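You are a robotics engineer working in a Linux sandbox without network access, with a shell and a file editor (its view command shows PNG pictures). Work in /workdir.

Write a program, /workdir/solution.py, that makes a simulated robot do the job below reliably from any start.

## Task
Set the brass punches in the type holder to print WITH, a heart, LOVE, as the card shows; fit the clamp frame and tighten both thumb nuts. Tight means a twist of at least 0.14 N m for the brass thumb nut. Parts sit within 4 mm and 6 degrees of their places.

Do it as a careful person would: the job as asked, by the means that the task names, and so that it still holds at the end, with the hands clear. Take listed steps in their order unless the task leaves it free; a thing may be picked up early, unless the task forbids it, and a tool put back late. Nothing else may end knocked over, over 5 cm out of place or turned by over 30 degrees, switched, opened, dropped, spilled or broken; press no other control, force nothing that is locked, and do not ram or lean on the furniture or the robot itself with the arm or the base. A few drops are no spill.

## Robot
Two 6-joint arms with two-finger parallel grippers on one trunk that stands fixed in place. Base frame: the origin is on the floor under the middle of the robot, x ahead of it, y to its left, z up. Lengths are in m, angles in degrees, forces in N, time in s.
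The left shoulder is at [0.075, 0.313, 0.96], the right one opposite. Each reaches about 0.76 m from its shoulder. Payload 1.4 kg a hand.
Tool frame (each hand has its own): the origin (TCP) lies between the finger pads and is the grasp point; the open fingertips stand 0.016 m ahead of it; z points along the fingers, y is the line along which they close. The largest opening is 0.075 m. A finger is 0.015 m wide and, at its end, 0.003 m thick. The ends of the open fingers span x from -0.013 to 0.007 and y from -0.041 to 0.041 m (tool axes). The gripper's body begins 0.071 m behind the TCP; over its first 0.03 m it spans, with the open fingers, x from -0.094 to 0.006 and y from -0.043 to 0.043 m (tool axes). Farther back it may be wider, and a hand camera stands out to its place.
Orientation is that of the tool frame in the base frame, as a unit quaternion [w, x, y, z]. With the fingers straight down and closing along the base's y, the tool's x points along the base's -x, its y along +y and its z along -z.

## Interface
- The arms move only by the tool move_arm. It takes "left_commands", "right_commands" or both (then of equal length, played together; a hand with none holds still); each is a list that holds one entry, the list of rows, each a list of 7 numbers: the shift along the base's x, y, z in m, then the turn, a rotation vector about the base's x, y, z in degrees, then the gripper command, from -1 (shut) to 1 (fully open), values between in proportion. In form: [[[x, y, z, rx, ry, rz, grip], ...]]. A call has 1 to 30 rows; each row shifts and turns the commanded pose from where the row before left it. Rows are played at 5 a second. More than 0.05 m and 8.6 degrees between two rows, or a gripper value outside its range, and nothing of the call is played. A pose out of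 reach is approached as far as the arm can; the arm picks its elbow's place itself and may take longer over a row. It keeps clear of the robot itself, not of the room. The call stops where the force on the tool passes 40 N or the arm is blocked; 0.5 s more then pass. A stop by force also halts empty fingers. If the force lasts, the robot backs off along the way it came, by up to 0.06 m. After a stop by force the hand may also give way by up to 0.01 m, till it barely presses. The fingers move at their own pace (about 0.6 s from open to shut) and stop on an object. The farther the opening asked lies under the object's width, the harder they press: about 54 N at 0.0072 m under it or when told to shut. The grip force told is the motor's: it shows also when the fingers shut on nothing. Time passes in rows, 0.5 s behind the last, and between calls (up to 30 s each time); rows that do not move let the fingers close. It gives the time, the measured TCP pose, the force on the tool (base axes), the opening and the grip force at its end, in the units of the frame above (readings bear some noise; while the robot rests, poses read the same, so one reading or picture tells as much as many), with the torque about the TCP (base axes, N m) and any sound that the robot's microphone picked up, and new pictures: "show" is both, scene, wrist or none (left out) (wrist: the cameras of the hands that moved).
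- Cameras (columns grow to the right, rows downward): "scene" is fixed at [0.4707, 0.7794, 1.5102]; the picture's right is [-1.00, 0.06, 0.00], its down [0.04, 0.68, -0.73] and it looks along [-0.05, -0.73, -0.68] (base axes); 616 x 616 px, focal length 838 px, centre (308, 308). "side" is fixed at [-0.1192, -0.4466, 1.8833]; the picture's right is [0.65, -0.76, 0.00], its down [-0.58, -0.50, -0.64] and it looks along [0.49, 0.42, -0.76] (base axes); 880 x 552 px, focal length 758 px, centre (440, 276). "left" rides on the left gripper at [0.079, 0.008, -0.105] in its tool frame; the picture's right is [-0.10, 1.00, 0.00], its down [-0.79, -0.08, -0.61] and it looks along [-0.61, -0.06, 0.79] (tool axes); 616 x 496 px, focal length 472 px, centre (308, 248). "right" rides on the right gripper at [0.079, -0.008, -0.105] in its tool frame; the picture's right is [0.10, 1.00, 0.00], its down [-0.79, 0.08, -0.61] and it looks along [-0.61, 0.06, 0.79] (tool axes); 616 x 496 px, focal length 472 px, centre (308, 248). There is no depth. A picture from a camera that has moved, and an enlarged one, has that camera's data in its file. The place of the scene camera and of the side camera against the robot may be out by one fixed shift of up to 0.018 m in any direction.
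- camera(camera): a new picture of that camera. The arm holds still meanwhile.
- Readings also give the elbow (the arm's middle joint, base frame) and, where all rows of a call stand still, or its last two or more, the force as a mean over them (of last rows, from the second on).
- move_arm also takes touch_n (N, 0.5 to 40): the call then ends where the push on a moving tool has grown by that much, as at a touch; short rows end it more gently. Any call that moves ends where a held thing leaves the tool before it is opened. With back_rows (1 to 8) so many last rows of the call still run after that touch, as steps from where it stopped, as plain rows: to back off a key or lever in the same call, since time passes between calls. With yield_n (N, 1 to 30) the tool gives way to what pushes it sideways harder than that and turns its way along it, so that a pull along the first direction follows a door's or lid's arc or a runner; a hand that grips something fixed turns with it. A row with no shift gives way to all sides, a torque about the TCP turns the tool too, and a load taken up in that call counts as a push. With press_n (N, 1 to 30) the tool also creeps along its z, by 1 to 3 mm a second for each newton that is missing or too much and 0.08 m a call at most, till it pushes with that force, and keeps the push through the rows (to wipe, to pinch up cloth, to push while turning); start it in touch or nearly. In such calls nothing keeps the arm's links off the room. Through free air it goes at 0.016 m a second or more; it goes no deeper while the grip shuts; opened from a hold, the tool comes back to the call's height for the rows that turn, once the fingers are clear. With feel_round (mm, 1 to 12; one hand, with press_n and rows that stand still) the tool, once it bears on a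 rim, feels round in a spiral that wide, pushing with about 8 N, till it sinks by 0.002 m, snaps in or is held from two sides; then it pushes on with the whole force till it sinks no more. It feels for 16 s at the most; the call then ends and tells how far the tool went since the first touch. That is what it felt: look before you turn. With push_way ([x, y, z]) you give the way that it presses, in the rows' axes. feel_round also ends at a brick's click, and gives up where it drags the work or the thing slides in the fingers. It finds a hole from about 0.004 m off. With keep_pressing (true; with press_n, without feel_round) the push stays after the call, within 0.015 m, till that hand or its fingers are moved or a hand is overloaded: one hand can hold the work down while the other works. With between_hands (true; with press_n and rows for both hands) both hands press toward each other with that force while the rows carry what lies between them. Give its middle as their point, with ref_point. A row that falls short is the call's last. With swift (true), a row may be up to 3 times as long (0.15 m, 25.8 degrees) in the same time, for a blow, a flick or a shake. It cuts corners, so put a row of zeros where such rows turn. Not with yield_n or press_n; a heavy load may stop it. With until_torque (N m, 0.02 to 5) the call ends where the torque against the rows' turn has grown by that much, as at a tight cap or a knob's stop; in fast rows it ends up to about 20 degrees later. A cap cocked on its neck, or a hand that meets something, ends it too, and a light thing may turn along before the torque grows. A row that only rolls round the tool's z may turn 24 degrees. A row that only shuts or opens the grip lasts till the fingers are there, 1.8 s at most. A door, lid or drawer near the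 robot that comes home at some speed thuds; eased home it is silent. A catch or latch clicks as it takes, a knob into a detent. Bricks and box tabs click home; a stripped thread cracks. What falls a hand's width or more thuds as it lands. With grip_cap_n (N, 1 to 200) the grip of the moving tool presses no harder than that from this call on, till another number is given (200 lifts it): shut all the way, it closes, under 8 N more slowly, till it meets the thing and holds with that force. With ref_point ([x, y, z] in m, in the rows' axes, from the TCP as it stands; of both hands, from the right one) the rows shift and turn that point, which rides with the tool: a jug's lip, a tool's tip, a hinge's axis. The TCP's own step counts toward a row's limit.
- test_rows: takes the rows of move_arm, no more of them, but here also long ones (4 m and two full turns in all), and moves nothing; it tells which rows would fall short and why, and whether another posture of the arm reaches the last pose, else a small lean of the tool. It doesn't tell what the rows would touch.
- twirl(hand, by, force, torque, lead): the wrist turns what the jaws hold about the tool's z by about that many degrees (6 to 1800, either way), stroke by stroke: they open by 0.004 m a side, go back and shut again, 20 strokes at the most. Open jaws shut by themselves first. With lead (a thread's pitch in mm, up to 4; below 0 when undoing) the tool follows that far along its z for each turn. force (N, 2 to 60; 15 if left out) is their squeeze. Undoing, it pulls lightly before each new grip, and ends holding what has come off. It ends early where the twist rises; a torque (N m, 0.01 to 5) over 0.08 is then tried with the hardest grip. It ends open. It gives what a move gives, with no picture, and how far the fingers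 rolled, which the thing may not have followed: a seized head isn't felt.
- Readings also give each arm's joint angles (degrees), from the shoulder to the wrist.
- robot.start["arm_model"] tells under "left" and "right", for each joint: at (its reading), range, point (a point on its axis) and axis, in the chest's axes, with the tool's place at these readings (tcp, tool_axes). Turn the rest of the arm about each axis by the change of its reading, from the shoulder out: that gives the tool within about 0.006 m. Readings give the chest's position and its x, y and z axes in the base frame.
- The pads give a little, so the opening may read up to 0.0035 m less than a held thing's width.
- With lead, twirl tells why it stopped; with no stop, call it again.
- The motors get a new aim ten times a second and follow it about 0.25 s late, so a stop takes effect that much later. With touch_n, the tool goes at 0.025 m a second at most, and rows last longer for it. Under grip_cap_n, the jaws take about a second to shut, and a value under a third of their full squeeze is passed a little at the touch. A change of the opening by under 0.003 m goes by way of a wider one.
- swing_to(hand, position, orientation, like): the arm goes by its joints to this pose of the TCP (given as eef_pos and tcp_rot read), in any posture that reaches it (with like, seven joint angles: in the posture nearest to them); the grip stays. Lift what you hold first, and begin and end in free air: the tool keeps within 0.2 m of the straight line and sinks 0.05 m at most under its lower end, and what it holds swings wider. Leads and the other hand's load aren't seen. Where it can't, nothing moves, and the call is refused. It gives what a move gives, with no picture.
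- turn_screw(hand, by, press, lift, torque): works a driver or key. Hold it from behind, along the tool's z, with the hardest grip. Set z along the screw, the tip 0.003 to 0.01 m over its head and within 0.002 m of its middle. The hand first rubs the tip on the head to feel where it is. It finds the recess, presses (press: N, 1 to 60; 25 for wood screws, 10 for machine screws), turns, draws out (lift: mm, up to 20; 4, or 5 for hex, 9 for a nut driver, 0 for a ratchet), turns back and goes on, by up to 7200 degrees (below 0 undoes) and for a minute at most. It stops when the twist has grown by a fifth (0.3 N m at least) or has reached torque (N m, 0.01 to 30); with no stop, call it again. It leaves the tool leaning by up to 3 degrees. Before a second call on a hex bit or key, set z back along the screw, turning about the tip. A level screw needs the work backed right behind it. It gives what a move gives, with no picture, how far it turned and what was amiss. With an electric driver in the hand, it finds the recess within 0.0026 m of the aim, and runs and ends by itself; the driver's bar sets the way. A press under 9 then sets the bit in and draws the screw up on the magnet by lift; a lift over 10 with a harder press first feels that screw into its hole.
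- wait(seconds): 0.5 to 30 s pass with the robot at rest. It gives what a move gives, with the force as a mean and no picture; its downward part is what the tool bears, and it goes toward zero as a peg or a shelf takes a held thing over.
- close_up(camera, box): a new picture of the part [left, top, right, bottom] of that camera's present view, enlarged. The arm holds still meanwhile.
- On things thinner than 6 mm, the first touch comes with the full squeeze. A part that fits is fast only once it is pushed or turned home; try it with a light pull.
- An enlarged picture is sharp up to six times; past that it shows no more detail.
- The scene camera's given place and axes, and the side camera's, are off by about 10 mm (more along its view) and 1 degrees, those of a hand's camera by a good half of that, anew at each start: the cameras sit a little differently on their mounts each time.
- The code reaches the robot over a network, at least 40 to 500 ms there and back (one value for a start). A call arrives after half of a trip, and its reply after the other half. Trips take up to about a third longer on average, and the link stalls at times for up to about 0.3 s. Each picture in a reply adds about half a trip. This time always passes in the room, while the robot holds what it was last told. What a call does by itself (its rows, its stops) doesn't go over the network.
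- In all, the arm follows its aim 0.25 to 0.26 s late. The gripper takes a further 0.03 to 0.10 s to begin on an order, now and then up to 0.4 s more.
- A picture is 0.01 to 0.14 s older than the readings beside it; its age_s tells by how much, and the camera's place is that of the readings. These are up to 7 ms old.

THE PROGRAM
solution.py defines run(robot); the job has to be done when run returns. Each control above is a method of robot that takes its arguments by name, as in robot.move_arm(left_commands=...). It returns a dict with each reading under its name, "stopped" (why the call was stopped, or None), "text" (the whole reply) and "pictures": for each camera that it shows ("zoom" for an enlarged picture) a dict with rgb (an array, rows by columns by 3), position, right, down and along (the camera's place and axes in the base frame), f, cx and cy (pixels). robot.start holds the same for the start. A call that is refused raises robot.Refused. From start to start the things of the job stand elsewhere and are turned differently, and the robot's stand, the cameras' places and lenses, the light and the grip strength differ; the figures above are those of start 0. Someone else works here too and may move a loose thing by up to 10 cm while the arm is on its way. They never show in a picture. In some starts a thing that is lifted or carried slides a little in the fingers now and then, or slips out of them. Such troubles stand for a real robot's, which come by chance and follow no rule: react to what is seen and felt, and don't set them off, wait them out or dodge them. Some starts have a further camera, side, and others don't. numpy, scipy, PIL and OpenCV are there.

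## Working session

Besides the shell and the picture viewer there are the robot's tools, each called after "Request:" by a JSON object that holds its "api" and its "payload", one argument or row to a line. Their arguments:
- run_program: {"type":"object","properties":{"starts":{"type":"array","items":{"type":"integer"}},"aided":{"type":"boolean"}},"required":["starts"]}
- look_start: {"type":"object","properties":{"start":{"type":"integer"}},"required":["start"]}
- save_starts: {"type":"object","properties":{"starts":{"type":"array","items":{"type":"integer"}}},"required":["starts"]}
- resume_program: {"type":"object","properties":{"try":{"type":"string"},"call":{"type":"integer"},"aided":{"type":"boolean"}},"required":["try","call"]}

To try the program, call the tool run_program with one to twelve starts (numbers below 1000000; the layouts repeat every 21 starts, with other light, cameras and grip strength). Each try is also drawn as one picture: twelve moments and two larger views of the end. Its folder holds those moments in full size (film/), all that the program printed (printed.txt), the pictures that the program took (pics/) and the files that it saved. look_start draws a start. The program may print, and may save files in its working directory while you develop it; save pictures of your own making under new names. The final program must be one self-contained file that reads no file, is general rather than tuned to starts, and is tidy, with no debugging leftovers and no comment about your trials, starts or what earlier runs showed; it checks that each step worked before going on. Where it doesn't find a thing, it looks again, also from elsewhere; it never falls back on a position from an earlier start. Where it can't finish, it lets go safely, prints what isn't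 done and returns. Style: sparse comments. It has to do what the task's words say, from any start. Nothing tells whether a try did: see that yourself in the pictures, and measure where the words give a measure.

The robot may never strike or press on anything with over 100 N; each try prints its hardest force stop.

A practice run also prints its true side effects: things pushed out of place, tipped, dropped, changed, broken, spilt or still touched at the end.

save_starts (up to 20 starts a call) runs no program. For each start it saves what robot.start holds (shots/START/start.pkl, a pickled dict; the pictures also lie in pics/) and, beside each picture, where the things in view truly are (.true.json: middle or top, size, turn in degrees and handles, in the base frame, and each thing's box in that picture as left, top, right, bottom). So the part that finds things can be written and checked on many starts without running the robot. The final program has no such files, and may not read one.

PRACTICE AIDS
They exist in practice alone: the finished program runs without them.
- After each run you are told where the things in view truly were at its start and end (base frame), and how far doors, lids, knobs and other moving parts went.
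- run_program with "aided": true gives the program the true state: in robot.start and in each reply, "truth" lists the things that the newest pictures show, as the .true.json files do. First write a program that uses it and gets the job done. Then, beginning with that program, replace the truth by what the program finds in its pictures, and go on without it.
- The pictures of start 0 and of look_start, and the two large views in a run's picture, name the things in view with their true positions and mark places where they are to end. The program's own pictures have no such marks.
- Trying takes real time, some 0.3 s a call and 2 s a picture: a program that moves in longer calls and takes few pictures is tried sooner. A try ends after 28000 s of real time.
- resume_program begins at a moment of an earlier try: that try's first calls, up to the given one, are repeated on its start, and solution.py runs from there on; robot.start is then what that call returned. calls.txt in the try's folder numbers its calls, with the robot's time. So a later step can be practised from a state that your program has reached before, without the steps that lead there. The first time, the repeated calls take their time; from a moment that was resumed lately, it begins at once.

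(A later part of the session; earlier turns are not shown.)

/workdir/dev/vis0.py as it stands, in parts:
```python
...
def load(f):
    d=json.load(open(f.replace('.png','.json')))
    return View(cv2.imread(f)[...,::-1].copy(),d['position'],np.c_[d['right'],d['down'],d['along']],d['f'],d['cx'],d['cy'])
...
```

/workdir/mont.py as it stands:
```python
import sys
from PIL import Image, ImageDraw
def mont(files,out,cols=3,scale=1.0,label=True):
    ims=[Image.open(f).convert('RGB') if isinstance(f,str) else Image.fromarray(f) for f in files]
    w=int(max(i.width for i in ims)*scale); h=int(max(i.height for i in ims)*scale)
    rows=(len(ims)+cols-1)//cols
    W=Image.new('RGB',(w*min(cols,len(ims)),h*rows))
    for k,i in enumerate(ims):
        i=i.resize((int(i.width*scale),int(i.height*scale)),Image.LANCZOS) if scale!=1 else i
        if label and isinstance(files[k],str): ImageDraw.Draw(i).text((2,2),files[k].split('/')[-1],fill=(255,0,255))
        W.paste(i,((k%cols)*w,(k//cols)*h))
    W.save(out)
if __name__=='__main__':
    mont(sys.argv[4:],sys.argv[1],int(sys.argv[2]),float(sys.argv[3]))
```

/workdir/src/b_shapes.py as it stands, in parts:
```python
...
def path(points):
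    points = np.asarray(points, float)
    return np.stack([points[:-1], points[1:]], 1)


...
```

```bash
cd /workdir; cat src/f_world.py; echo -------; cat dev/tail.py; echo ------; cat dev/y1.py; cat mk.sh; echo -----; cat runs/012_start0/printed.txt | cut -c1-200 | head -50; ls -la runs/012_start0
```

```text
# ---------------------------------------------------------------- finding and keeping track of things

LARGE = {BOARD: (0, range(-45, 136, 4), 0.65, 0.8), FRAME: (0.012, range(-130, -49, 3), 0.62, 0.58),
         HOLDER: (0, range(-130, -49, 3), 0.52, 0.55), CARD: (0, range(-120, -59, 4), 0.5, 0.5)}
CELL, CORNER, CELLS = 0.005, A([0.2, -0.7]), (281, 131)


def small(thing):
    return thing.shape.radius < 0.03


class World:
    def __init__(self, robot):
        self.robot, self.map = robot, Map()
        self.arms = {side: Arm(self, side) for side in SHOULDER}
        self.white, self.dull, self.rest, self.surveys = {}, [], None, 0
        self.to_edge = self.to_clutter = np.ones(CELLS, np.float32)

    @property
    def things(self):
        return self.map.things + [self.rest] * bool(self.rest)

    def get(self, shape):
        return next((t for t in self.map.things if t.shape is shape and (t.named or not small(t))), None)

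    def aim(self, lens):
        """Gives a lens the best present estimate of its pose."""
        lens.things, arm = self.things, self.arms.get(lens.name)
        if not arm:
            lens.camera = nudged(lens.given, self.map.of("scene"))
            return lens
        tool = self.map.tool(arm.side, lens.given @ inv(arm.given_mount))
        lens.camera = tool @ pose(R=rot(np.degrees(self.map.of(arm.side)[21:]))) @ arm.mount
        lens.hand = Thing(gripper(round(lens.opening / MM, 1)), tool)
        if arm.held:
            arm.held.T = tool @ arm.in_hand
            lens.things = self.things + [arm.held]
        return lens

    def view(self, camera, whole=None, around=None, half=0.05):
        if whole is None:
            picture = self.robot.camera(camera=camera)["pictures"][camera]
        else:
            reach_px = whole.size / whole.size[0] * np.clip(half * whole.scale(around), 52, 300)
            middle = np.clip(whole.project(around), reach_px, whole.size - reach_px)
            box = [int(c) for c in (*(middle - reach_px), *(middle + reach_px))]
            picture = self.robot.close_up(camera=camera, box=box)["pictures"]["zoom"]
        view = View(picture, self.white.setdefault(camera, table_white(np.asarray(picture["rgb"]))))
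        view.name, view.given = camera, view.camera
        if camera in self.arms:
            view.opening = self.arms[camera].opening
            view.mask -= view.outline([self.aim(view).hand], int(0.008 * view.f))
        return self.aim(view)

    def calibrate(self, arm):
        """Finds where the fingertips are for the hand's camera; the brightest of several pictures shows them best."""
        inward, brightest, fits = -np.sign(SHOULDER[arm.side][1]), 0, []
        for azimuth, lean in ((25, 0), (5, 5), (15, -10), (35, 15), (-10, 0), (20, 25)):
            arm.travel(self.lookout(arm, inward * azimuth, 0.33, lean))
            picture = self.robot.camera(camera=arm.side)["pictures"][arm.side]
            brightest = np.maximum(brightest, np.asarray(picture["rgb"]))
            self.white[arm.side] = table_white(brightest)
            view = View(dict(picture, rgb=brightest), self.white[arm.side])
            view.camera = arm.given_mount
            fits.append(find_fingers(view, round(arm.opening / MM, 1)))
            if len(fits) > 1 and fits[-1].support > 0.93:
                break
        arm.mount = inv(best_of(fits).T) @ arm.given_mount

    def lookout(self, arm, azimuth, radius, lean, height=0.97):
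        return tool_at(SHOULDER[arm.side] * [1, 1, 0] + rot(azimuth * Z) @ [radius, 0, height], azimuth, lean)

    def record(self, view, thing, fit):
        thing.named |= fit.letter > 0.85
        if thing.shape is NUT:
            fit.T = fit.T @ turn(Z, heading((inv(fit.T) @ thing.T)[:3, 0]))
        self.map.observe(view, thing, fit)
        board, holder = self.get(BOARD), self.get(HOLDER)
        floors = [TABLE + 0.012, TABLE] if thing.shape is FRAME else [TABLE]
        if small(thing) and holder and holder.distance(place(thing.T) * [1, 1, 0] + (TABLE + 0.004) * Z) < 0:
            floors = [TABLE + POCKET_FLOOR * MM] * (thing.shape is not NUT)
        elif small(thing) and (not board or board.distance(thing.middle * [1, 1, 0] + TABLE * Z) < 0.01):
            floors = []
        floor = next((z for z in floors if self.map.settle(thing, z)), TABLE)
        if thing.shape is FRAME and floor > TABLE:
            self.rest = Thing(REST, thing.T @ shift(z=-0.012))
        self.aim(view)

    def track(self, view, thing):
        """Fits a known thing again near its place; tells whether it is there."""
        radius = np.clip(2.5 * self.map.doubt(view, thing) + 0.005, 0.008, 0.06)
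        spin = 2 if not small(thing) else 8
        poses = [pose(thing.middle) @ turn(Z, k * spin) @ pose(-thing.middle) @ thing.T for k in (0, 1, -1, 2, -2)]
        fit = refit(view, thing.shape, poses, radius, thing, 10 if small(thing) else 3)
        if small(thing):
            fit = polished(view, fit, thing)
            facing = thing.shape.faces(apply(inv(fit.T), view.eye)) and fit.letter
            good = believable(fit) and (not facing or fit.letter > 0.85)
        else:
            good = fit.support > LARGE[thing.shape][2] - 0.05 and fit.share > 0.2
        if good:
            self.record(view, thing, fit)
        return good

    def seek_large(self, view, shape):
        height, yaws, support, tint = LARGE[shape]
        mask = view.mask
        view.mask = mask * (1 - view.outline([t for t in self.things if t.shape in (FRAME, BOARD) and shape is HOLDER]))
        fit = refit(view, shape, [flat(0.55, 0, yaw, TABLE + height) for yaw in yaws], 0.42, sway=4)
        view.mask = mask
        if fit.support > support and fit.tint > tint and fit.share > 0.65:
            self.record(view, Thing(shape, fit.T), fit)

    def study(self, view, wanted):
        """Accounts for the punches and nuts in a close view; gives those that are seen."""
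        visible = [t for t in self.map.things if small(t) and wanted(t.middle) and view.share(t) > 0.6]
        missing = [t for t in sorted(visible, key=lambda t: norm(t.middle - view.eye)) if not self.track(view, t)]
        seen, tried = [t for t in visible if t not in missing], []
        while True:
            view.things = [t for t in view.things if t not in missing]
            spots = [p for p in view.brass_spots(self.brassy(view.things)) if wanted(p) and
                     view.inside(p, 0.016 * view.scale(p)) and all(norm(p - q) > 0.006 for q in tried)]
            if not spots:
                break
            tried.append(spots[0])
            mask = view.mask
            view.mask = mask * (1 - view.outline(self.brassy(view.things)))
            fit = recognise(view, spots[0])
            view.mask = mask
            if not believable(fit) or abs(fit.middle[2] - TABLE - 0.02) > 0.06:
                self.dull.append(spots[0])
                continue
            kin = [t for t in missing if (t.shape is NUT) == (fit.shape is NUT) and norm(t.middle - fit.middle) < 0.03]
            thing = (fit.letter > 0.85 and self.get(fit.shape)) or (kin[0] if kin else Thing(fit.shape, fit.T))
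            missing = [t for t in missing if t is not thing]
            self.map.remove(thing)
            thing.shape, thing.named = fit.shape, False
            self.record(view, thing, fit)
            seen.append(thing)
        for thing in missing:
            if view.share(thing) > 0.85 and self.brass_on(view, thing) < 0.3:
                self.map.remove(thing)
        self.aim(view)
        return seen

    @staticmethod
    def brassy(things):
        return [t for t in things if small(t) or t.shape is CARD]

    @staticmethod
    def brass_on(view, thing):
        area = view.outline([thing]) * view.mask
        return (view.brass * area).sum() / (area.sum() + 1)

    def scan(self, camera, focus=None, radius=0.06):
        """Brings the map up to date with what a camera shows, round a focus or everywhere."""
        view = self.view(camera)
        wanted = lambda p: focus is None or norm((p - focus)[:2]) < radius
        view.seen = []
        for shape in LARGE:
            thing = self.get(shape)
            if thing and (focus is None or thing.distance(focus) < radius) and view.share(thing) > 0.25:
                if self.track(view, thing):
                    view.seen.append(thing)
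                elif view.share(thing) > 0.8 and focus is None and shape in (HOLDER, FRAME):
                    self.map.remove(thing)
            if not self.get(shape) and focus is None:
                self.seek_large(view, shape)
        if focus is not None:
            close = [t for t in self.map.things if small(t) and wanted(t.middle) and view.share(t) > 0.6]
            view.seen += [t for t in close if view.scale(t.middle) > 2200 and self.track(view, t)]
        zoomed = []
        while len(zoomed) < 12:
            doubtful = [t.middle for t in self.map.things if small(t) and t not in view.seen and view.share(t) > 0.7
                        and (focus is not None or self.brass_on(view, t) < 0.25 or self.map.doubt(view, t) > 0.006)]
            strange = [p for p in view.brass_spots(self.brassy(view.things)) if view.inside(p, 0.014 * view.scale(p))
                       and sum(norm(p - q) < 0.02 for q in self.dull) < 2 + self.surveys]
            places = [p for p in doubtful + strange if wanted(p) and view.scale(p) > 500 + 400 * (camera != "scene")
                      and all(norm(view.project(p) - q) > 0.025 * view.scale(p) for q in zoomed)]
            if not places:
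                break
            zoomed.append(view.project(places[0]))
            view.seen += self.study(self.view(camera, view, places[0], 0.06), wanted)
            self.aim(view)
        return view

    def survey(self, done=lambda: False):
        """Looks the table over with every camera, each time from slightly other places."""
        rng, views = np.random.default_rng(self.surveys), []
        for arm in self.arms.values():
            arm.travel(arm.home)
        views.append(self.scan("scene"))
        for side, inward in (("left", -1), ("right", 1)):
            for azimuth, radius, lean in ((-10, 0.3, 5), (10, 0.36, 25), (40, 0.36, 22), (40, 0.27, 0), (-5, 0.25, 0)):
                if done():
                    return views
                jitter = rng.uniform(-1, 1, 3) * [14, 0.03, 6] * (self.surveys > 0)
                self.arms[side].travel(self.lookout(self.arms[side], *A([inward * azimuth, radius, lean]) + jitter))
                views.append(self.scan(side))
        self.surveys += 1
        return views

    def chart_table(self, views):
        """Maps the bare table: its edges, and the things on it that are no part of the job."""
        cells = np.dstack([*np.meshgrid(*(CORNER[k] + CELL * np.arange(CELLS[1 - k]) for k in (0, 1))),
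                           np.full(CELLS, TABLE)])
        votes, weights = np.zeros((2, *CELLS), np.float32)
        for view in map(self.aim, views):
            clear = view.mask * (1 - view.outline(self.things, int(0.006 * view.f / (view.eye[2] - TABLE))))
            weight = sample(clear, view.project(cells), cv2.BORDER_CONSTANT) * (view.scale(cells) / 1000) ** 2
            votes += weight * sample(view.plain, view.project(cells))
            weights += weight
        bare = cv2.morphologyEx(np.uint8(votes > 0.45 * weights), cv2.MORPH_OPEN, np.ones((3, 3)))
        for thing in self.things:
            bare |= thing.distance(cells * [1, 1, 0] + thing.middle[2] * Z) < 0.012
        _, labels, stats, _ = cv2.connectedComponentsWithStats(bare)
        table = np.zeros(CELLS, np.uint8)
        cv2.fillConvexPoly(table, cv2.convexHull(cv2.findNonZero(np.uint8(labels == 1 + stats[1:, 4].argmax()))), 1)
        self.to_edge = CELL * cv2.distanceTransform(np.pad(table, 1), cv2.DIST_L2, 5)[1:-1, 1:-1]
        clutter = cv2.morphologyEx(np.uint8((bare == 0) & (weights > 0) & (self.to_edge > 0.015)), cv2.MORPH_OPEN,
                                   np.ones((2, 2)))
        self.to_clutter = CELL * (cv2.distanceTransform(1 - clutter, cv2.DIST_L2, 5) - 1)

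    @staticmethod
    def lookup(chart, P):
        i, j = np.moveaxis(((P[..., :2] - CORNER) / CELL).round().astype(int), -1, 0)
        return chart[np.clip(j, 0, CELLS[0] - 1), np.clip(i, 0, CELLS[1] - 1)]

    def room(self, P, but=(), table=True, limit=0.03):
        """The distance from each point to the nearest thing, up to a limit."""
        room = np.minimum(limit, P[..., 2] - TABLE if table else np.full(P.shape[:-1], limit))
        for thing in self.things:
            if thing not in but:
                near = norm(P - thing.middle, axis=-1) < thing.shape.radius + limit
                extra = 0.012 * (thing.shape is CARD)
                room[near] = np.minimum(room[near], thing.distance(P[near]) - extra)
        return room

    def room_for_hand(self, poses, opening, held=None, in_hand=None, but=()):
        skin = gripper(round(opening / MM)).skin
        if held:
            skin = np.r_[skin, apply(in_hand, held.shape.dots[0][::4])]
        return self.room(apply(A(poses), skin), but).min(-1)


-------


# ================================================================ development only
import pickle, time, traceback
np.set_printoptions(linewidth=200,suppress=True,precision=4)
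NAME={v:k for k,v in PUNCHES.items()}; NAME.update({NUT:'nut',HOLDER:'holder',FRAME:'frame',BOARD:'board',CARD:'card',REST:'rest'})
LOG=[]; LINES=[]; NPIC=[0]; NOW=[0.]
def say(*a):
    LINES.append('%3d p%-3d %5.0f '%(len(LOG),NPIC[0],NOW[0])+' '.join(('%.2f'%x if isinstance(x,(float,np.floating)) else str(x)) for x in a))
def mm(v): return np.round(np.asarray(v)*1e3,1)
def nm(t): return NAME.get(t.shape,'?')+('' if t.named or t.shape.glyph is None else '?')
def ps(T): return '%s yaw %.1f tilt %.1f'%(mm(place(T)),heading(T[:3,0]),tilt(T))
class Spy:
    def __init__(s,r): s.r=r; s.start=r.start; s.Refused=r.Refused
    def __getattr__(s,n):
        def call(**k):
            try: r=getattr(s.r,n)(**k)
            except s.Refused as e: LOG.append((n,k,{'refused':str(e)})); say('REFUSED',n,str(e)[:200]); raise
            LOG.append((n,k,{a:({c:{x:y for x,y in p.items() if x!='rgb'} for c,p in b.items()} if a=='pictures' else b) for a,b in r.items()}))
            NPIC[0]+=len(r.get('pictures') or {}); NOW[0]=r.get('t',NOW[0])
            ex=[l for l in r['text'].split('\n') if l.strip() and not l.startswith(('t:','left_','right_','chest','zoom','The picture')) and 'joints allow' not in l and n not in('close_up','camera')]
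            if ex or r.get('stopped'): say('   ##',n,r.get('stopped'),[e[:260] for e in ex])
            return r
        return call
def wrap(cls,name,before=None,after=None):
    f=getattr(cls,name)
    def g(*a,**k):
        if before: before(*a,**k)
        r=f(*a,**k)
        if after: after(r,*a,**k)
        return r
    setattr(cls,name,g)
WORLD=[]
wrap(World,'__init__',after=lambda r,s,*a: WORLD.append(s))
wrap(World,'record',before=lambda s,v,t,f: setattr(s,'_was',(t.T.copy(),t in s.map.things)),after=lambda r,s,v,t,f: (f.shape.radius>.03 or not s._was[1] or norm(place(t.T)-place(s._was[0]))>.001) and say('  saw' if s._was[1] else '  NEW',v.name[0],nm(t),ps(t.T),'d',mm(place(t.T)-place(s._was[0])),'sup',f.support,'tint',f.tint,'let',float(f.letter),'sh',f.share))
wrap(World,'track',after=lambda r,s,v,t: r or say('  miss',v.name[0],nm(t)))
wrap(World,'calibrate',after=lambda r,s,a: say('mount',a.side,mm(place(a.mount)-place(a.given_mount)),rotvec(a.mount@inv(a.given_mount)).round(2)))
def dump():
    w=WORLD[-1]
    for t in w.map.things: say('MAP',nm(t),ps(t.T))
    for h in SHOULDER:
        e=w.map.of(h); say(h,'dq',np.degrees(e[:6]).round(1),'sag',(e[6:12]*1e3).round(1),'shift',mm(e[18:21]),'cam',np.degrees(e[21:]).round(2))
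def guarded(main):
    def run(robot):
        t0=time.process_time()
        try: main(Spy(robot))
        except Exception: print(traceback.format_exc()[-900:]); say(traceback.format_exc())
        finally:
            if WORLD: dump()
            if not getattr(robot,'replay',False):
                open('trace.txt','w').write('\n'.join(LINES)+'\n'); pickle.dump((LOG,{k:v for k,v in robot.start.items()}),open('log.pkl','wb'))
            print('calls',len(LOG),'pics',NPIC[0],'t',NOW[0],'cpu %.0f'%(time.process_time()-t0))
    return run
------
def main(robot):
    w=World(robot)
    for a in w.arms.values(): w.calibrate(a)
    views=w.survey(); w.chart_table(views)
    cv2.imwrite('chart.png',np.dstack([w.to_edge>0,w.to_clutter>0,np.clip(w.to_edge*20,0,1)])[::-1,::-1].transpose(1,0,2)*255.)
run=guarded(main)
#!/bin/bash
# mk.sh [dev files...] : build solution.py
cat src/*.py "$@" > solution.py && python -c "import ast;ast.parse(open('solution.py').read())" && wc -l solution.py
-----
[ WARN:0@96.833] global loadsave.cpp:1063 imwrite_ Unsupported depth image for selected encoder is fallbacked to CV_8U.
calls 61 pics 41 t 68.5 cpu 25
total 1020
drwxr-xr-x  4 agent agent   4096 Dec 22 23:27 .
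drwxr-xr-x 21 agent agent   4096 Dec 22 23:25 ..
-rw-r--r--  1 agent agent   1115 Jan  1  1970 calls.txt
-rw-r--r--  1 agent agent   2804 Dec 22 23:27 chart.png
drwxr-xr-x  2 agent agent   4096 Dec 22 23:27 film
-rw-r--r--  1 agent agent 955995 Jan  1  1970 film.png
drwxr-xr-x  2 agent agent   4096 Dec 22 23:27 pics
-rw-r--r--  1 agent agent    151 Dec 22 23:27 printed.txt
-rw-r--r--  1 agent agent  54947 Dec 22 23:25 solution.py
```

```bash
cd /workdir; sed -i "s/if not getattr(robot,'replay',False):/if getattr(robot,'replay',False) is not True:/" dev/tail.py; cat dev/dv.py; ls runs/012_start0/pics | head -20; cat runs/012_start0/pics/001_*.json | head -c 700; echo; head -20 runs/012_start0/calls.txt
```

```text
import sys,json,glob,pickle,time,os
sys.path[:0]=['/workdir']
from mont import mont
def build(*extra):
    return ''.join(open(f).read() for f in sorted(glob.glob('/workdir/src/*.py'))+list(extra))
exec(compile(build(),'sol','exec'))
np.set_printoptions(linewidth=200,suppress=True,precision=4)
def picture(f):
    d=json.load(open(f.replace('.png','.json'))); d['rgb']=cv2.imread(f)[...,::-1].copy(); return d
def dataset(run):
    "list of dict(file,cam,tag,reading,truth) for runs made with dev/x5.py"
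    log=pickle.load(open(run+'/log.pkl','rb')); S={k:(c,t) for k,c,t in log[-1][1]}
    fs=[f for f in sorted(glob.glob(run+'/pics/*.png')) if '/000_' not in f]; out=[]; T={}; last=None
    for c in log[:-1]:
        for t in c[2].get('truth',[]): T[(t['name'],round(t['centre'][1],2) if 'nut' in t['name'] else 0)]=t
    for k,c in enumerate(log[:-1]):
        if 'left_eef_pos' in c[2]: last=c[2]
        if k in S: out.append(dict(file=fs[len(out)],cam=S[k][0],tag=S[k][1],reading=last,zoom=c[0]=='close_up'))
    return out,list(T.values())
def rd(r,h):
    w,x,y,z=r[h+'_tcp_rot']; return pose(r[h+'_eef_pos'],Rotation.from_quat([x,y,z,w]).as_matrix())
NAME={v:k for k,v in PUNCHES.items()}; NAME.update({NUT:'nut',HOLDER:'holder',FRAME:'frame',BOARD:'board',CARD:'card',REST:'rest'})
def draw(v,things,S=1,text=True):
    img=cv2.resize(v.rgb,None,fx=S,fy=S,interpolation=cv2.INTER_CUBIC)
    for t in things:
        if not hasattr(t.shape,'dots'): continue
        P=apply(t.T,t.shape.edges(apply(inv(t.T),v.eye))[0])
        for u in (v.project(P)+.5)*S-.5:
            if abs(u).max()<1e4: cv2.circle(img,(int(round(u[0])),int(round(u[1]))),1 if S*v.scale(t.middle)>3500 else 0,(255,0,255),-1)
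        if text and hasattr(t,'support'):
            u=np.clip(v.project(t.middle)*S+[-60,-50],[0,20],[400*S,490*S]); cv2.putText(img,'%s %.2f %.2f %.2f'%(NAME.get(t.shape,''),t.support,t.tint,t.letter),(int(u[0]),int(u[1])),0,.8,(0,255,0),2)
    return img
000_left.json
000_left.png
000_right.json
000_right.png
000_scene.json
000_scene.png
000_side.json
000_side.png
004_left.json
004_left.png
006_left.json
006_left.png
010_right.json
010_right.png
012_right.json
012_right.png
017_scene.json
017_scene.png
018_zoom.json
018_zoom.png

1 3.2 s move_arm
2 6.4 s move_arm
3 6.5 s camera
4 8.6 s move_arm
5 8.7 s camera
6 11.1 s move_arm
7 13.7 s move_arm
8 13.7 s camera
9 15.7 s move_arm
10 15.8 s camera
11 18.1 s move_arm
12 19.3 s move_arm
13 20.5 s move_arm
14 20.6 s camera
15 22.8 s close_up
16 26.1 s close_up
17 28.9 s close_up
18 29.8 s close_up
19 30.6 s close_up
20 31.4 s close_upcat: 'runs/012_start0/pics/001_*.json': No such file or directory
```

View /workdir/runs/012_start0/film.png

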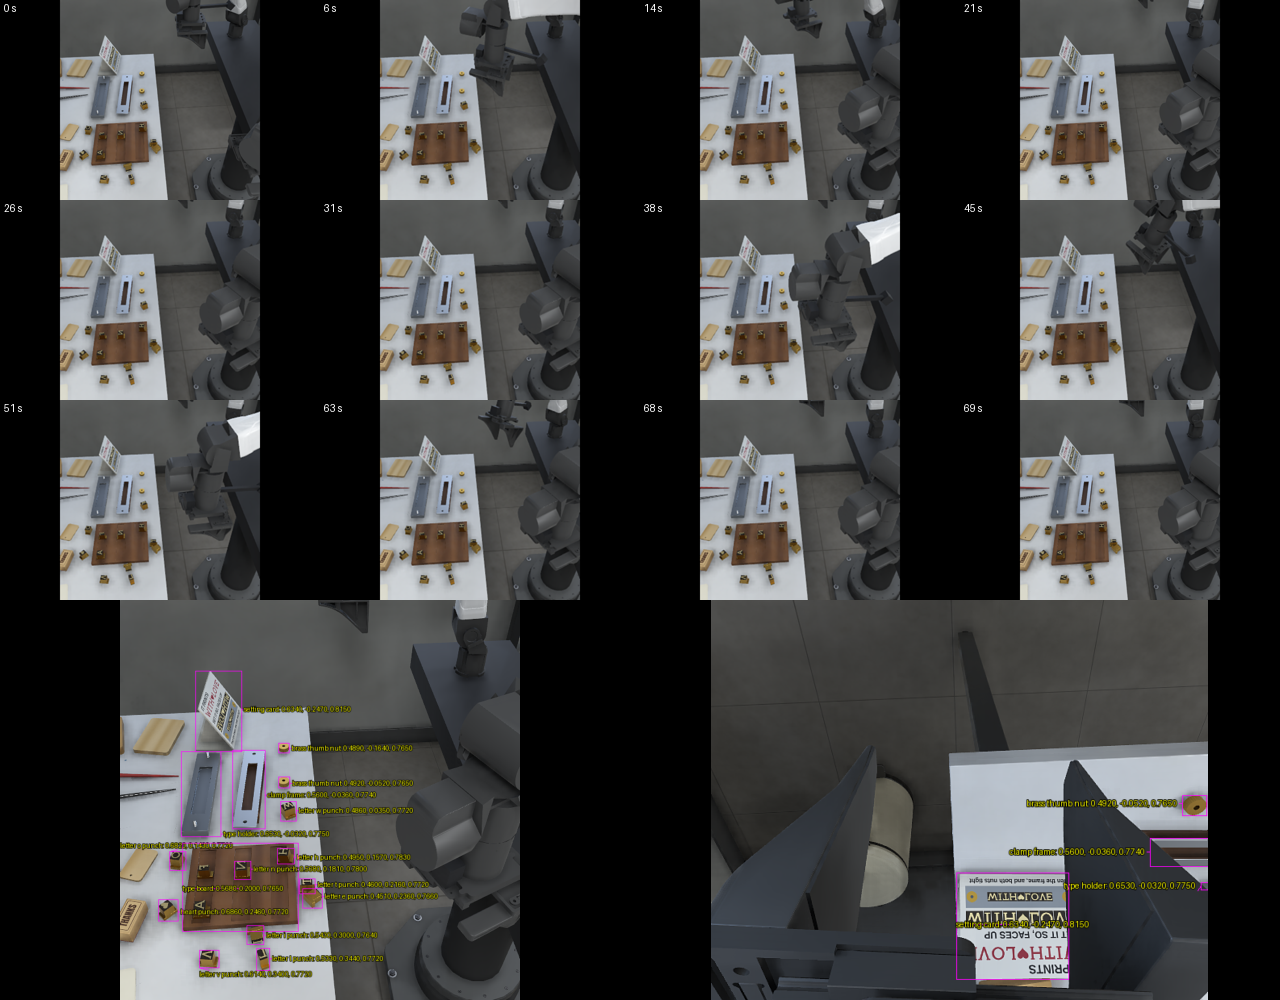

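```bash
cd /workdir; ./mk.sh dev/tail.py dev/y1.py; python - <<'E'
import json
d=json.load(open('shots/0/pics/000_scene.true.json')) if __import__('os').path.exists('shots/0/pics/000_scene.true.json') else None
print(type(d), d[:2] if isinstance(d,list) else d)
E
ls shots/0 shots/0/pics
```

```text
1121 solution.py
<class 'dict'> {'time_s': 0.0, 'things': [{'name': 'type holder', 'centre': [0.653, -0.032, 0.775], 'size': [0.226, 0.048, 0.03], 'yaw': -92.0, 'tilt': 0, 'foot_top_z': [0.76, 0.789], 'box': [94, 233, 155, 364]}, {'name': 'letter w punch', 'centre': [0.486, 0.035, 0.772], 'size': [0.022, 0.026, 0.024], 'yaw': 25.0, 'tilt': 0, 'foot_top_z': [0.76, 0.784], 'box': [247, 310, 271, 340]}, {'name': 'letter i punch', 'centre': [0.543, 0.3, 0.764], 'size': [0.009, 0.026, 0.024], 'yaw': 102.0, 'tilt': 90, 'foot_top_z': [0.76, 0.769], 'box': [195, 501, 221, 530]}, {'name': 'letter t punch', 'centre': [0.46, 0.216, 0.772], 'size': [0.014, 0.026, 0.024], 'yaw': -91.0, 'tilt': 0, 'foot_top_z': [0.76, 0.784], 'box': [276, 429, 300, 452]}, {'name': 'letter h punch', 'centre': [0.495, 0.157, 0.783], 'size': [0.016, 0.026, 0.024], 'yaw': 78.0, 'tilt': 9, 'foot_top_z': [0.768, 0.797], 'box': [242, 382, 268, 406]}, {'name': 'heart punch', 'centre': [0.686, 0.246, 0.772], 'size': [0.016, 0.026, 0.024], 'yaw': -48.0, 'tilt': 0, 'foot_top_z': [0.76, 0.784], 'box': [59, 461, 89, 494]}, {'name': 'letter l punch', 'centre': [0.533, 0.344, 0.772], 'size': [0.012, 0.026, 0.024], 'yaw': -162.0, 'tilt': 0, 'foot_top_z': [0.76, 0.784], 'box': [210, 536, 230, 570]}, {'name': 'letter o punch', 'centre': [0.682, 0.143, 0.772], 'size': [0.018, 0.026, 0.024], 'yaw': -15.0, 'tilt': 0, 'foot_top_z': [0.76, 0.784], 'box': [76, 387, 101, 416]}, {'name': 'letter v punch', 'centre': [0.614, 0.34, 0.772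], 'size': [0.015, 0.026, 0.024], 'yaw': 82.0, 'tilt': 0, 'foot_top_z': [0.76, 0.784], 'box': [122, 539, 152, 566]}, {'name': 'letter e punch', 'centre': [0.451, 0.236, 0.766], 'size': [0.013, 0.026, 0.024], 'yaw': -117.0, 'tilt': 90, 'foot_top_z': [0.76, 0.773], 'box': [281, 444, 311, 474]}, {'name': 'clamp frame', 'centre': [0.56, -0.036, 0.774], 'size': [0.226, 0.044, 0.004], 'yaw': -94.0, 'tilt': 0, 'foot_top_z': [0.772, 0.776], 'box': [173, 231, 223, 352]}, {'name': 'brass thumb nut', 'centre': [0.492, -0.052, 0.765], 'size': [0.022, 0.021, 0.011], 'yaw': 175.0, 'tilt': 0, 'foot_top_z': [0.76, 0.771], 'box': [244, 272, 261, 289]}, {'name': 'brass thumb nut', 'centre': [0.489, -0.164, 0.765], 'size': [0.022, 0.021, 0.011], 'yaw': -24.0, 'tilt': 0, 'foot_top_z': [0.76, 0.771], 'box': [244, 220, 260, 235]}, {'name': 'frame rest', 'centre': [0.56, -0.036, 0.766], 'size': [0.18, 0.048, 0.012], 'yaw': -94.0, 'tilt': 0, 'foot_top_z': [0.76, 0.772], 'box': [175, 248, 224, 344]}, {'name': 'setting card', 'centre': [0.634, -0.247, 0.815], 'size': [0.15, 0.085, 0.109], 'yaw': -95.0, 'tilt': 0, 'foot_top_z': [0.76, 0.869], 'box': [116, 109, 187, 233]}, {'name': 'letter n punch', 'centre': [0.568, 0.181, 0.78], 'size': [0.02, 0.026, 0.024], 'yaw': -90.0, 'tilt': 0, 'foot_top_z': [0.768, 0.792], 'box': [176, 402, 201, 430]}]}
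shots/0:
pics
start.pkl

shots/0/pics:
000_left.json
000_left.png
000_left.true.json
000_right.json
000_right.png
000_right.true.json
000_scene.json
000_scene.png
000_scene.true.json
000_side.json
000_side.png
000_side.true.json
```

Request:
{"api": "run_program", "payload": {
  "starts": [0,3,5,17],
  "aided": true
}}

```text
start 0: the program ran to its end; ended at 67 s after 55 calls; force stops 0; side effects: none; picture: runs/013_start0/film.png
truly, at the start (base frame, m): type holder middle [0.653, -0.032, 0.775], turned -92.0 degrees; letter w punch middle [0.486, 0.035, 0.772], turned 25.0 degrees; letter i punch middle [0.543, 0.3, 0.764], turned 102.0 degrees; letter t punch middle [0.46, 0.216, 0.772], turned -91.0 degrees; letter h punch middle [0.495, 0.157, 0.783], turned 78.0 degrees; heart punch middle [0.686, 0.246, 0.772], turned -48.0 degrees; letter l punch middle [0.533, 0.344, 0.772], turned -162.0 degrees; letter o punch middle [0.682, 0.143, 0.772], turned -15.0 degrees; letter v punch middle [0.614, 0.34, 0.772], turned 82.0 degrees; letter e punch middle [0.451, 0.236, 0.766], turned -117.0 degrees; clamp frame middle [0.56, -0.036, 0.774], turned -94.0 degrees; brass thumb nut middle [0.492, -0.052, 0.765], turned 175.0 degrees; brass thumb nut middle [0.489, -0.164, 0.765], turned -24.0 degrees; frame rest middle [0.56, -0.036, 0.766], turned -94.0 degrees; setting card middle [0.634, -0.247, 0.815], turned -95.0 degrees; letter n punch middle [0.568, 0.181, 0.78], turned -90.0 degrees
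truly, at the end (base frame, m): type holder middle [0.653, -0.032, 0.775], turned -92.0 degrees; letter w punch middle [0.486, 0.035, 0.772], turned 25.0 degrees; letter i punch middle [0.543, 0.3, 0.764], turned 102.0 degrees; letter t punch middle [0.46, 0.216, 0.772], turned -91.0 degrees; letter h punch middle [0.495, 0.157, 0.783], turned 78.0 degrees; heart punch middle [0.686, 0.246, 0.772], turned -48.0 degrees; letter l punch middle [0.533, 0.344, 0.772], turned -162.0 degrees; letter o punch middle [0.682, 0.143, 0.772], turned -15.0 degrees; letter v punch middle [0.614, 0.34, 0.772], turned 82.0 degrees; letter e punch middle [0.451, 0.236, 0.766], turned -117.0 degrees; clamp frame middle [0.56, -0.036, 0.774], turned -94.0 degrees; brass thumb nut middle [0.492, -0.052, 0.765], turned 175.0 degrees; brass thumb nut middle [0.489, -0.164, 0.765], turned -24.0 degrees; setting card middle [0.634, -0.247, 0.815], turned -95.0 degrees; type board middle [0.568, 0.2, 0.765], turned -90.0 degrees; letter n punch middle [0.568, 0.181, 0.78], turned -90.0 degrees
[ WARN:0@112.667] global loadsave.cpp:1063 imwrite_ Unsupported depth image for selected encoder is fallbacked to CV_8U.
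calls 55 pics 35 t 67.2 cpu 24

start 3: the program ran to its end; ended at 94 s after 50 calls; force stops 0; side effects: none; picture: runs/013_start3/film.png
truly, at the start (base frame, m): type holder middle [0.598, -0.09, 0.775], turned 83.0 degrees; letter w punch middle [0.559, 0.32, 0.772], turned -2.0 degrees; letter i punch middle [0.445, -0.084, 0.772], turned -59.0 degrees; letter t punch middle [0.625, 0.134, 0.772], turned -11.0 degrees; letter h punch middle [0.516, 0.314, 0.772], turned -166.0 degrees; heart punch middle [0.39, 0.057, 0.772], turned -68.0 degrees; letter l punch middle [0.461, 0.34, 0.772], turned -180.0 degrees; letter o punch middle [0.497, 0.174, 0.783], turned 90.0 degrees; letter v punch middle [0.505, 0.224, 0.783], turned 161.0 degrees; letter e punch middle [0.427, -0.023, 0.772], turned -81.0 degrees; clamp frame middle [0.508, -0.083, 0.774], turned -95.0 degrees; brass thumb nut middle [0.501, -0.238, 0.765], turned 107.0 degrees; brass thumb nut middle [0.428, -0.191, 0.765], turned -3.0 degrees; letter n punch middle [0.518, 0.131, 0.78], turned -90.0 degrees; frame rest middle [0.508, -0.083, 0.766], turned -95.0 degrees; type board middle [0.518, 0.15, 0.765], turned -90.0 degrees
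truly, at the end (base frame, m): type holder middle [0.598, -0.09, 0.775], turned 83.0 degrees; letter w punch middle [0.559, 0.32, 0.772], turned -2.0 degrees; letter i punch middle [0.445, -0.084, 0.772], turned -59.0 degrees; letter t punch middle [0.625, 0.134, 0.772], turned -11.0 degrees; letter h punch middle [0.516, 0.314, 0.772], turned -166.0 degrees; heart punch middle [0.39, 0.057, 0.772], turned -68.0 degrees; letter l punch middle [0.461, 0.34, 0.772], turned -180.0 degrees; letter o punch middle [0.497, 0.174, 0.783], turned 90.0 degrees; letter v punch middle [0.505, 0.224, 0.783], turned 161.0 degrees; letter e punch middle [0.427, -0.023, 0.772], turned -81.0 degrees; clamp frame middle [0.508, -0.083, 0.774], turned -95.0 degrees; brass thumb nut middle [0.501, -0.238, 0.765], turned 107.0 degrees; brass thumb nut middle [0.428, -0.191, 0.765], turned -3.0 degrees; setting card middle [0.59, -0.294, 0.815], turned -90.0 degrees; frame rest middle [0.508, -0.083, 0.766], turned -95.0 degrees; type board middle [0.518, 0.15, 0.765], turned -90.0 degrees
[ WARN:0@152.389] global loadsave.cpp:1063 imwrite_ Unsupported depth image for selected encoder is fallbacked to CV_8U.
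calls 50 pics 30 t 92.7 cpu 45

start 5: the program ran to its end; ended at 83 s after 51 calls; force stops 0; side effects: none; picture: runs/013_start5/film.png
truly, at the start (base frame, m): type holder middle [0.64, -0.122, 0.775], turned -104.0 degrees; letter w punch middle [0.555, 0.215, 0.772], turned -97.0 degrees; letter i punch middle [0.689, 0.157, 0.772], turned -142.0 degrees; letter t punch middle [0.441, 0.208, 0.772], turned 21.0 degrees; letter h punch middle [0.655, 0.228, 0.772], turned -157.0 degrees; heart punch middle [0.601, 0.041, 0.783], turned -178.0 degrees; letter l punch middle [0.533, 0.149, 0.783], turned -142.0 degrees; letter o punch middle [0.589, 0.298, 0.772], turned 172.0 degrees; letter v punch middle [0.465, 0.261, 0.772], turned -39.0 degrees; letter e punch middle [0.465, 0.098, 0.766], turned 179.0 degrees; clamp frame middle [0.526, -0.114, 0.774], turned -88.0 degrees; brass thumb nut middle [0.466, -0.097, 0.765], turned 149.0 degrees; brass thumb nut middle [0.511, -0.262, 0.765], turned 171.0 degrees; frame rest middle [0.526, -0.114, 0.766], turned -88.0 degrees; letter n punch middle [0.568, 0.081, 0.78], turned -90.0 degrees; setting card middle [0.626, -0.335, 0.815], turned -82.0 degrees
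truly, at the end (base frame, m): type holder middle [0.64, -0.122, 0.775], turned -104.0 degrees; letter w punch middle [0.555, 0.215, 0.772], turned -97.0 degrees; letter i punch middle [0.689, 0.157, 0.772], turned -142.0 degrees; letter t punch middle [0.441, 0.208, 0.772], turned 21.0 degrees; letter h punch middle [0.655, 0.228, 0.772], turned -157.0 degrees; heart punch middle [0.601, 0.041, 0.783], turned -178.0 degrees; letter l punch middle [0.533, 0.149, 0.783], turned -142.0 degrees; letter o punch middle [0.589, 0.298, 0.772], turned 172.0 degrees; letter v punch middle [0.465, 0.261, 0.772], turned -39.0 degrees; letter e punch middle [0.465, 0.098, 0.766], turned 179.0 degrees; clamp frame middle [0.526, -0.114, 0.774], turned -88.0 degrees; brass thumb nut middle [0.466, -0.097, 0.765], turned 149.0 degrees; brass thumb nut middle [0.511, -0.262, 0.765], turned 171.0 degrees; setting card middle [0.626, -0.335, 0.815], turned -82.0 degrees; frame rest middle [0.526, -0.114, 0.766], turned -88.0 degrees
[ WARN:0@138.516] global loadsave.cpp:1063 imwrite_ Unsupported depth image for selected encoder is fallbacked to CV_8U.
calls 51 pics 31 t 83.2 cpu 40

start 17: the program ran to its end; ended at 99 s after 52 calls; force stops 0; side effects: none; picture: runs/013_start17/film.png
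truly, at the start (base frame, m): type holder middle [0.639, -0.186, 0.775], turned -86.0 degrees; letter w punch middle [0.47, 0.175, 0.772], turned 164.0 degrees; letter i punch middle [0.461, -0.118, 0.772], turned -138.0 degrees; letter t punch middle [0.551, 0.155, 0.772], turned 157.0 degrees; letter h punch middle [0.603, 0.204, 0.772], turned -121.0 degrees; heart punch middle [0.467, -0.066, 0.772], turned -79.0 degrees; letter l punch middle [0.455, 0.068, 0.772], turned 179.0 degrees; letter o punch middle [0.686, 0.085, 0.772], turned -32.0 degrees; letter v punch middle [0.451, -0.012, 0.767], turned 91.0 degrees; letter e punch middle [0.63, 0.069, 0.78], turned -90.0 degrees; clamp frame middle [0.537, -0.169, 0.774], turned -96.0 degrees; brass thumb nut middle [0.506, -0.334, 0.765], turned 8.0 degrees; brass thumb nut middle [0.475, -0.425, 0.765], turned -144.0 degrees; frame rest middle [0.537, -0.169, 0.766], turned -96.0 degrees; letter n punch middle [0.568, 0.031, 0.78], turned -90.0 degrees; setting card middle [0.623, -0.399, 0.815], turned -92.0 degrees
truly, at the end (base frame, m): type holder middle [0.639, -0.186, 0.775], turned -86.0 degrees; letter w punch middle [0.47, 0.175, 0.772], turned 164.0 degrees; letter i punch middle [0.461, -0.118, 0.772], turned -138.0 degrees; letter t punch middle [0.551, 0.155, 0.772], turned 157.0 degrees; letter h punch middle [0.603, 0.204, 0.772], turned -121.0 degrees; heart punch middle [0.467, -0.066, 0.772], turned -79.0 degrees; letter l punch middle [0.455, 0.068, 0.772], turned 179.0 degrees; letter o punch middle [0.686, 0.085, 0.772], turned -32.0 degrees; letter v punch middle [0.451, -0.012, 0.767], turned 91.0 degrees; letter e punch middle [0.63, 0.069, 0.78], turned -90.0 degrees;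 clamp frame middle [0.537, -0.169, 0.774], turned -96.0 degrees; brass thumb nut middle [0.506, -0.334, 0.765], turned 8.0 degrees; brass thumb nut middle [0.475, -0.425, 0.765], turned -144.0 degrees; frame rest middle [0.537, -0.169, 0.766], turned -96.0 degrees; setting card middle [0.623, -0.399, 0.815], turned -92.0 degrees
[ WARN:0@159.490] global loadsave.cpp:1063 imwrite_ Unsupported depth image for selected encoder is fallbacked to CV_8U.
calls 52 pics 32 t 98.7 cpu 46
```

```bash
cd /workdir; ls runs/013_start0; cat runs/013_start0/trace.txt | cut -c1-170 | grep -v ' saw ' ; ls runs/013_start0/pics | grep png | tr '\n' ' '
```

```text
calls.txt
chart.png
film
film.png
log.pkl
pics
printed.txt
solution.py
trace.txt
  5 p2       9 mount left [ 2.   4.3 -1.2] [-0.25 -0.18  0.13]
 10 p4      16 mount right [ 0.6 -5.8 -4.9] [-0.35 -0.09  0.52]
 14 p5      20   NEW s board [566.4 205.  760. ] yaw 90.5 tilt 0.0 d [  1.5   4.4 -14.7] sup 0.94 tint 0.90 let 0.00 sh 1.00
 14 p5      20   NEW s frame [559.2 -43.3 760. ] yaw -93.5 tilt 0.2 d [-2.4  7.   3.5] sup 0.89 tint 0.64 let 0.00 sh 1.00
 14 p5      20   NEW s holder [650.6 -25.3 760. ] yaw -91.7 tilt 0.1 d [-1.1 -2.2 -2.4] sup 0.69 tint 0.89 let 0.00 sh 1.00
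 15 p6      20   NEW s T [456.3 221.4 760. ] yaw -90.8 tilt 0.3 d [ 1.7 -1.3 -1. ] sup 0.79 tint 0.95 let 0.95 sh 1.00
 15 p6      20   NEW s E? [456.8 245.  762.6] yaw 168.1 tilt 88.7 d [0. 0. 0.] sup 0.90 tint 0.96 let 0.00 sh 1.00
 16 p7      20   NEW s I [542.4 294.7 764.4] yaw -28.8 tilt 89.9 d [0.4 1.6 2.6] sup 0.93 tint 0.96 let 0.98 sh 1.00
 17 p8      20   NEW s O [682.4 143.5 752.2] yaw -13.9 tilt 0.3 d [0. 0. 0.] sup 0.92 tint 0.95 let 0.95 sh 1.00
 18 p9      20   NEW s W [484.4  38.8 759.8] yaw 25.3 tilt 0.2 d [-0.2  4.8  5.8] sup 0.95 tint 0.85 let 0.94 sh 1.00
 19 p10     20   NEW s heart [683.7 252.9 759.9] yaw -47.9 tilt 0.1 d [-0.8  3.   4.3] sup 0.91 tint 0.83 let 0.98 sh 1.00
 20 p11     20   NEW s V [610.7 345.8 759.9] yaw 82.5 tilt 0.1 d [-0.2  1.8  3. ] sup 0.91 tint 0.84 let 0.94 sh 1.00
 21 p12     20   NEW s H [492.5 159.8 768.7] yaw 78.6 tilt 9.3 d [0. 0. 0.] sup 0.95 tint 0.87 let 0.96 sh 0.91
 22 p13     20   NEW s N [567.4 186.5 768.5] yaw 90.7 tilt 0.7 d [0. 0. 0.] sup 0.95 tint 0.90 let 0.95 sh 0.85
 23 p14     20   NEW s F [630.1 186.4 767. ] yaw -89.0 tilt 1.6 d [0. 0. 0.] sup 0.89 tint 0.86 let 0.93 sh 0.82
 24 p15     20   NEW s nut [492.9 -47.5 760. ] yaw 3.1 tilt 0.1 d [ 0.1 -4.5 -4. ] sup 0.92 tint 0.90 let 0.00 sh 1.00
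 25 p16     20   NEW s nut [ 491.2 -160.2  760. ] yaw -4.8 tilt 0.1 d [ 0.1 -4.1 -3.3] sup 0.87 tint 0.89 let 0.00 sh 1.00
 26 p17     20   NEW s L [530.2 349.7 759.9] yaw -161.9 tilt 0.0 d [-0.2  2.   3.6] sup 0.92 tint 0.76 let 0.93 sh 1.00
 28 p18     38   miss l board
 32 p21     41   NEW l A [637.3 266.1 774.4] yaw -89.1 tilt 0.7 d [0. 0. 0.] sup 0.72 tint 0.87 let 0.90 sh 1.00
 34 p22     45   NEW l card [ 643.4 -239.4  769.6] yaw -94.3 tilt 1.1 d [0. 0. 0.] sup 0.76 tint 0.52 let 0.00 sh 1.00
 45 p28     57   miss r nut
 45 p28     57   NEW r nut [ 510.3 -156.2  749.3] yaw -7.2 tilt 2.3 d [ 4.3 17.2 11.5] sup 0.76 tint 0.92 let 0.00 sh 1.00
 48 p30     60   miss r W
 48 p30     60   NEW r W [505.1  60.2 750.2] yaw 25.0 tilt 2.7 d [ 6.5 24.8 -9.7] sup 0.83 tint 0.82 let 0.96 sh 1.00
 50 p32     60   miss r nut
 50 p32     60   NEW r nut [508.2 -28.9 753.4] yaw 2.8 tilt 1.7 d [ 3.  22.  -6.7] sup 0.77 tint 0.92 let 0.00 sh 1.00
 55 p35     67 MAP T [471.9 217.6 760. ] yaw -91.3 tilt 0.3
 55 p35     67 MAP E? [472.5 243.5 765.6] yaw 145.3 tilt 89.5
 55 p35     67 MAP I [558.  290.6 764.5] yaw -15.2 tilt 90.0
 55 p35     67 MAP O [697.1 140.6 755. ] yaw -14.3 tilt 0.3
 55 p35     67 MAP heart [699.1 248.6 760. ] yaw -48.4 tilt 0.1
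 55 p35     67 MAP V [625.9 341.9 759.9] yaw 82.3 tilt 0.1
 55 p35     67 MAP F [643.1 182.7 767.9] yaw -89.5 tilt 1.6
 55 p35     67 MAP L [544.8 346.4 760. ] yaw -162.2 tilt 0.1
 55 p35     67 MAP A [634.7 259.2 774.4] yaw -89.3 tilt 0.6
 55 p35     67 MAP board [599.9 236.7 746.4] yaw 90.9 tilt 2.2
 55 p35     67 MAP frame [571.  -16.6 772. ] yaw -94.0 tilt 0.2
 55 p35     67 MAP holder [635.5 -31.7 782.8] yaw -98.5 tilt 4.6
 55 p35     67 MAP W [505.2  60.6 749.9] yaw 25.3 tilt 2.7
 55 p35     67 MAP H [511.3 183.9 761.4] yaw 78.5 tilt 6.6
 55 p35     67 MAP N [589.2 210.9 760.6] yaw 90.0 tilt 2.2
 55 p35     67 MAP nut [508.6 -28.5 753.2] yaw 3.0 tilt 1.7
 55 p35     67 MAP nut [ 523.7 -139.4  738.3] yaw -6.9 tilt 5.8
 55 p35     67 MAP card [ 642.8 -250.6  760.7] yaw -93.6 tilt 3.7
 55 p35     67 left dq [ 0.3 -0.3 -1.2 -2.  -0.1 -1.8] sag [ 0.  -0.7  2.2  2.1  0.2  0. ] shift [-0.  -0.9 -0.4] cam [-0.6  -0.6  -0.06]
 55 p35     67 right dq [ 1.6  2.2 -0.5 -2.7 -1.9  3.3] sag [ 0.   3.6  0.5  1.   0.  -0. ] shift [-0.3  0.6  0.2] cam [ 0.62 -0.03  0.3 ]
000_left.png 000_right.png 000_scene.png 000_side.png 004_left.png 006_left.png 010_right.png 012_right.png 017_scene.png 018_zoom.png 019_zoom.png 021_zoom.png 022_zoom.png 023_zoom.png 024_zoom.png 026_zoom.png 027_zoom.png 028_zoom.png 029_zoom.png 030_zoom.png 031_zoom.png 034_left.png 035_zoom.png 037_left.png 038_zoom.png 041_left.png 043_left.png 046_left.png 049_right.png 050_zoom.png 053_right.png 054_zoom.png 056_right.png 057_zoom.png 058_zoom.png 059_zoom.png 062_right.png 063_zoom.png 065_right.png 
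```

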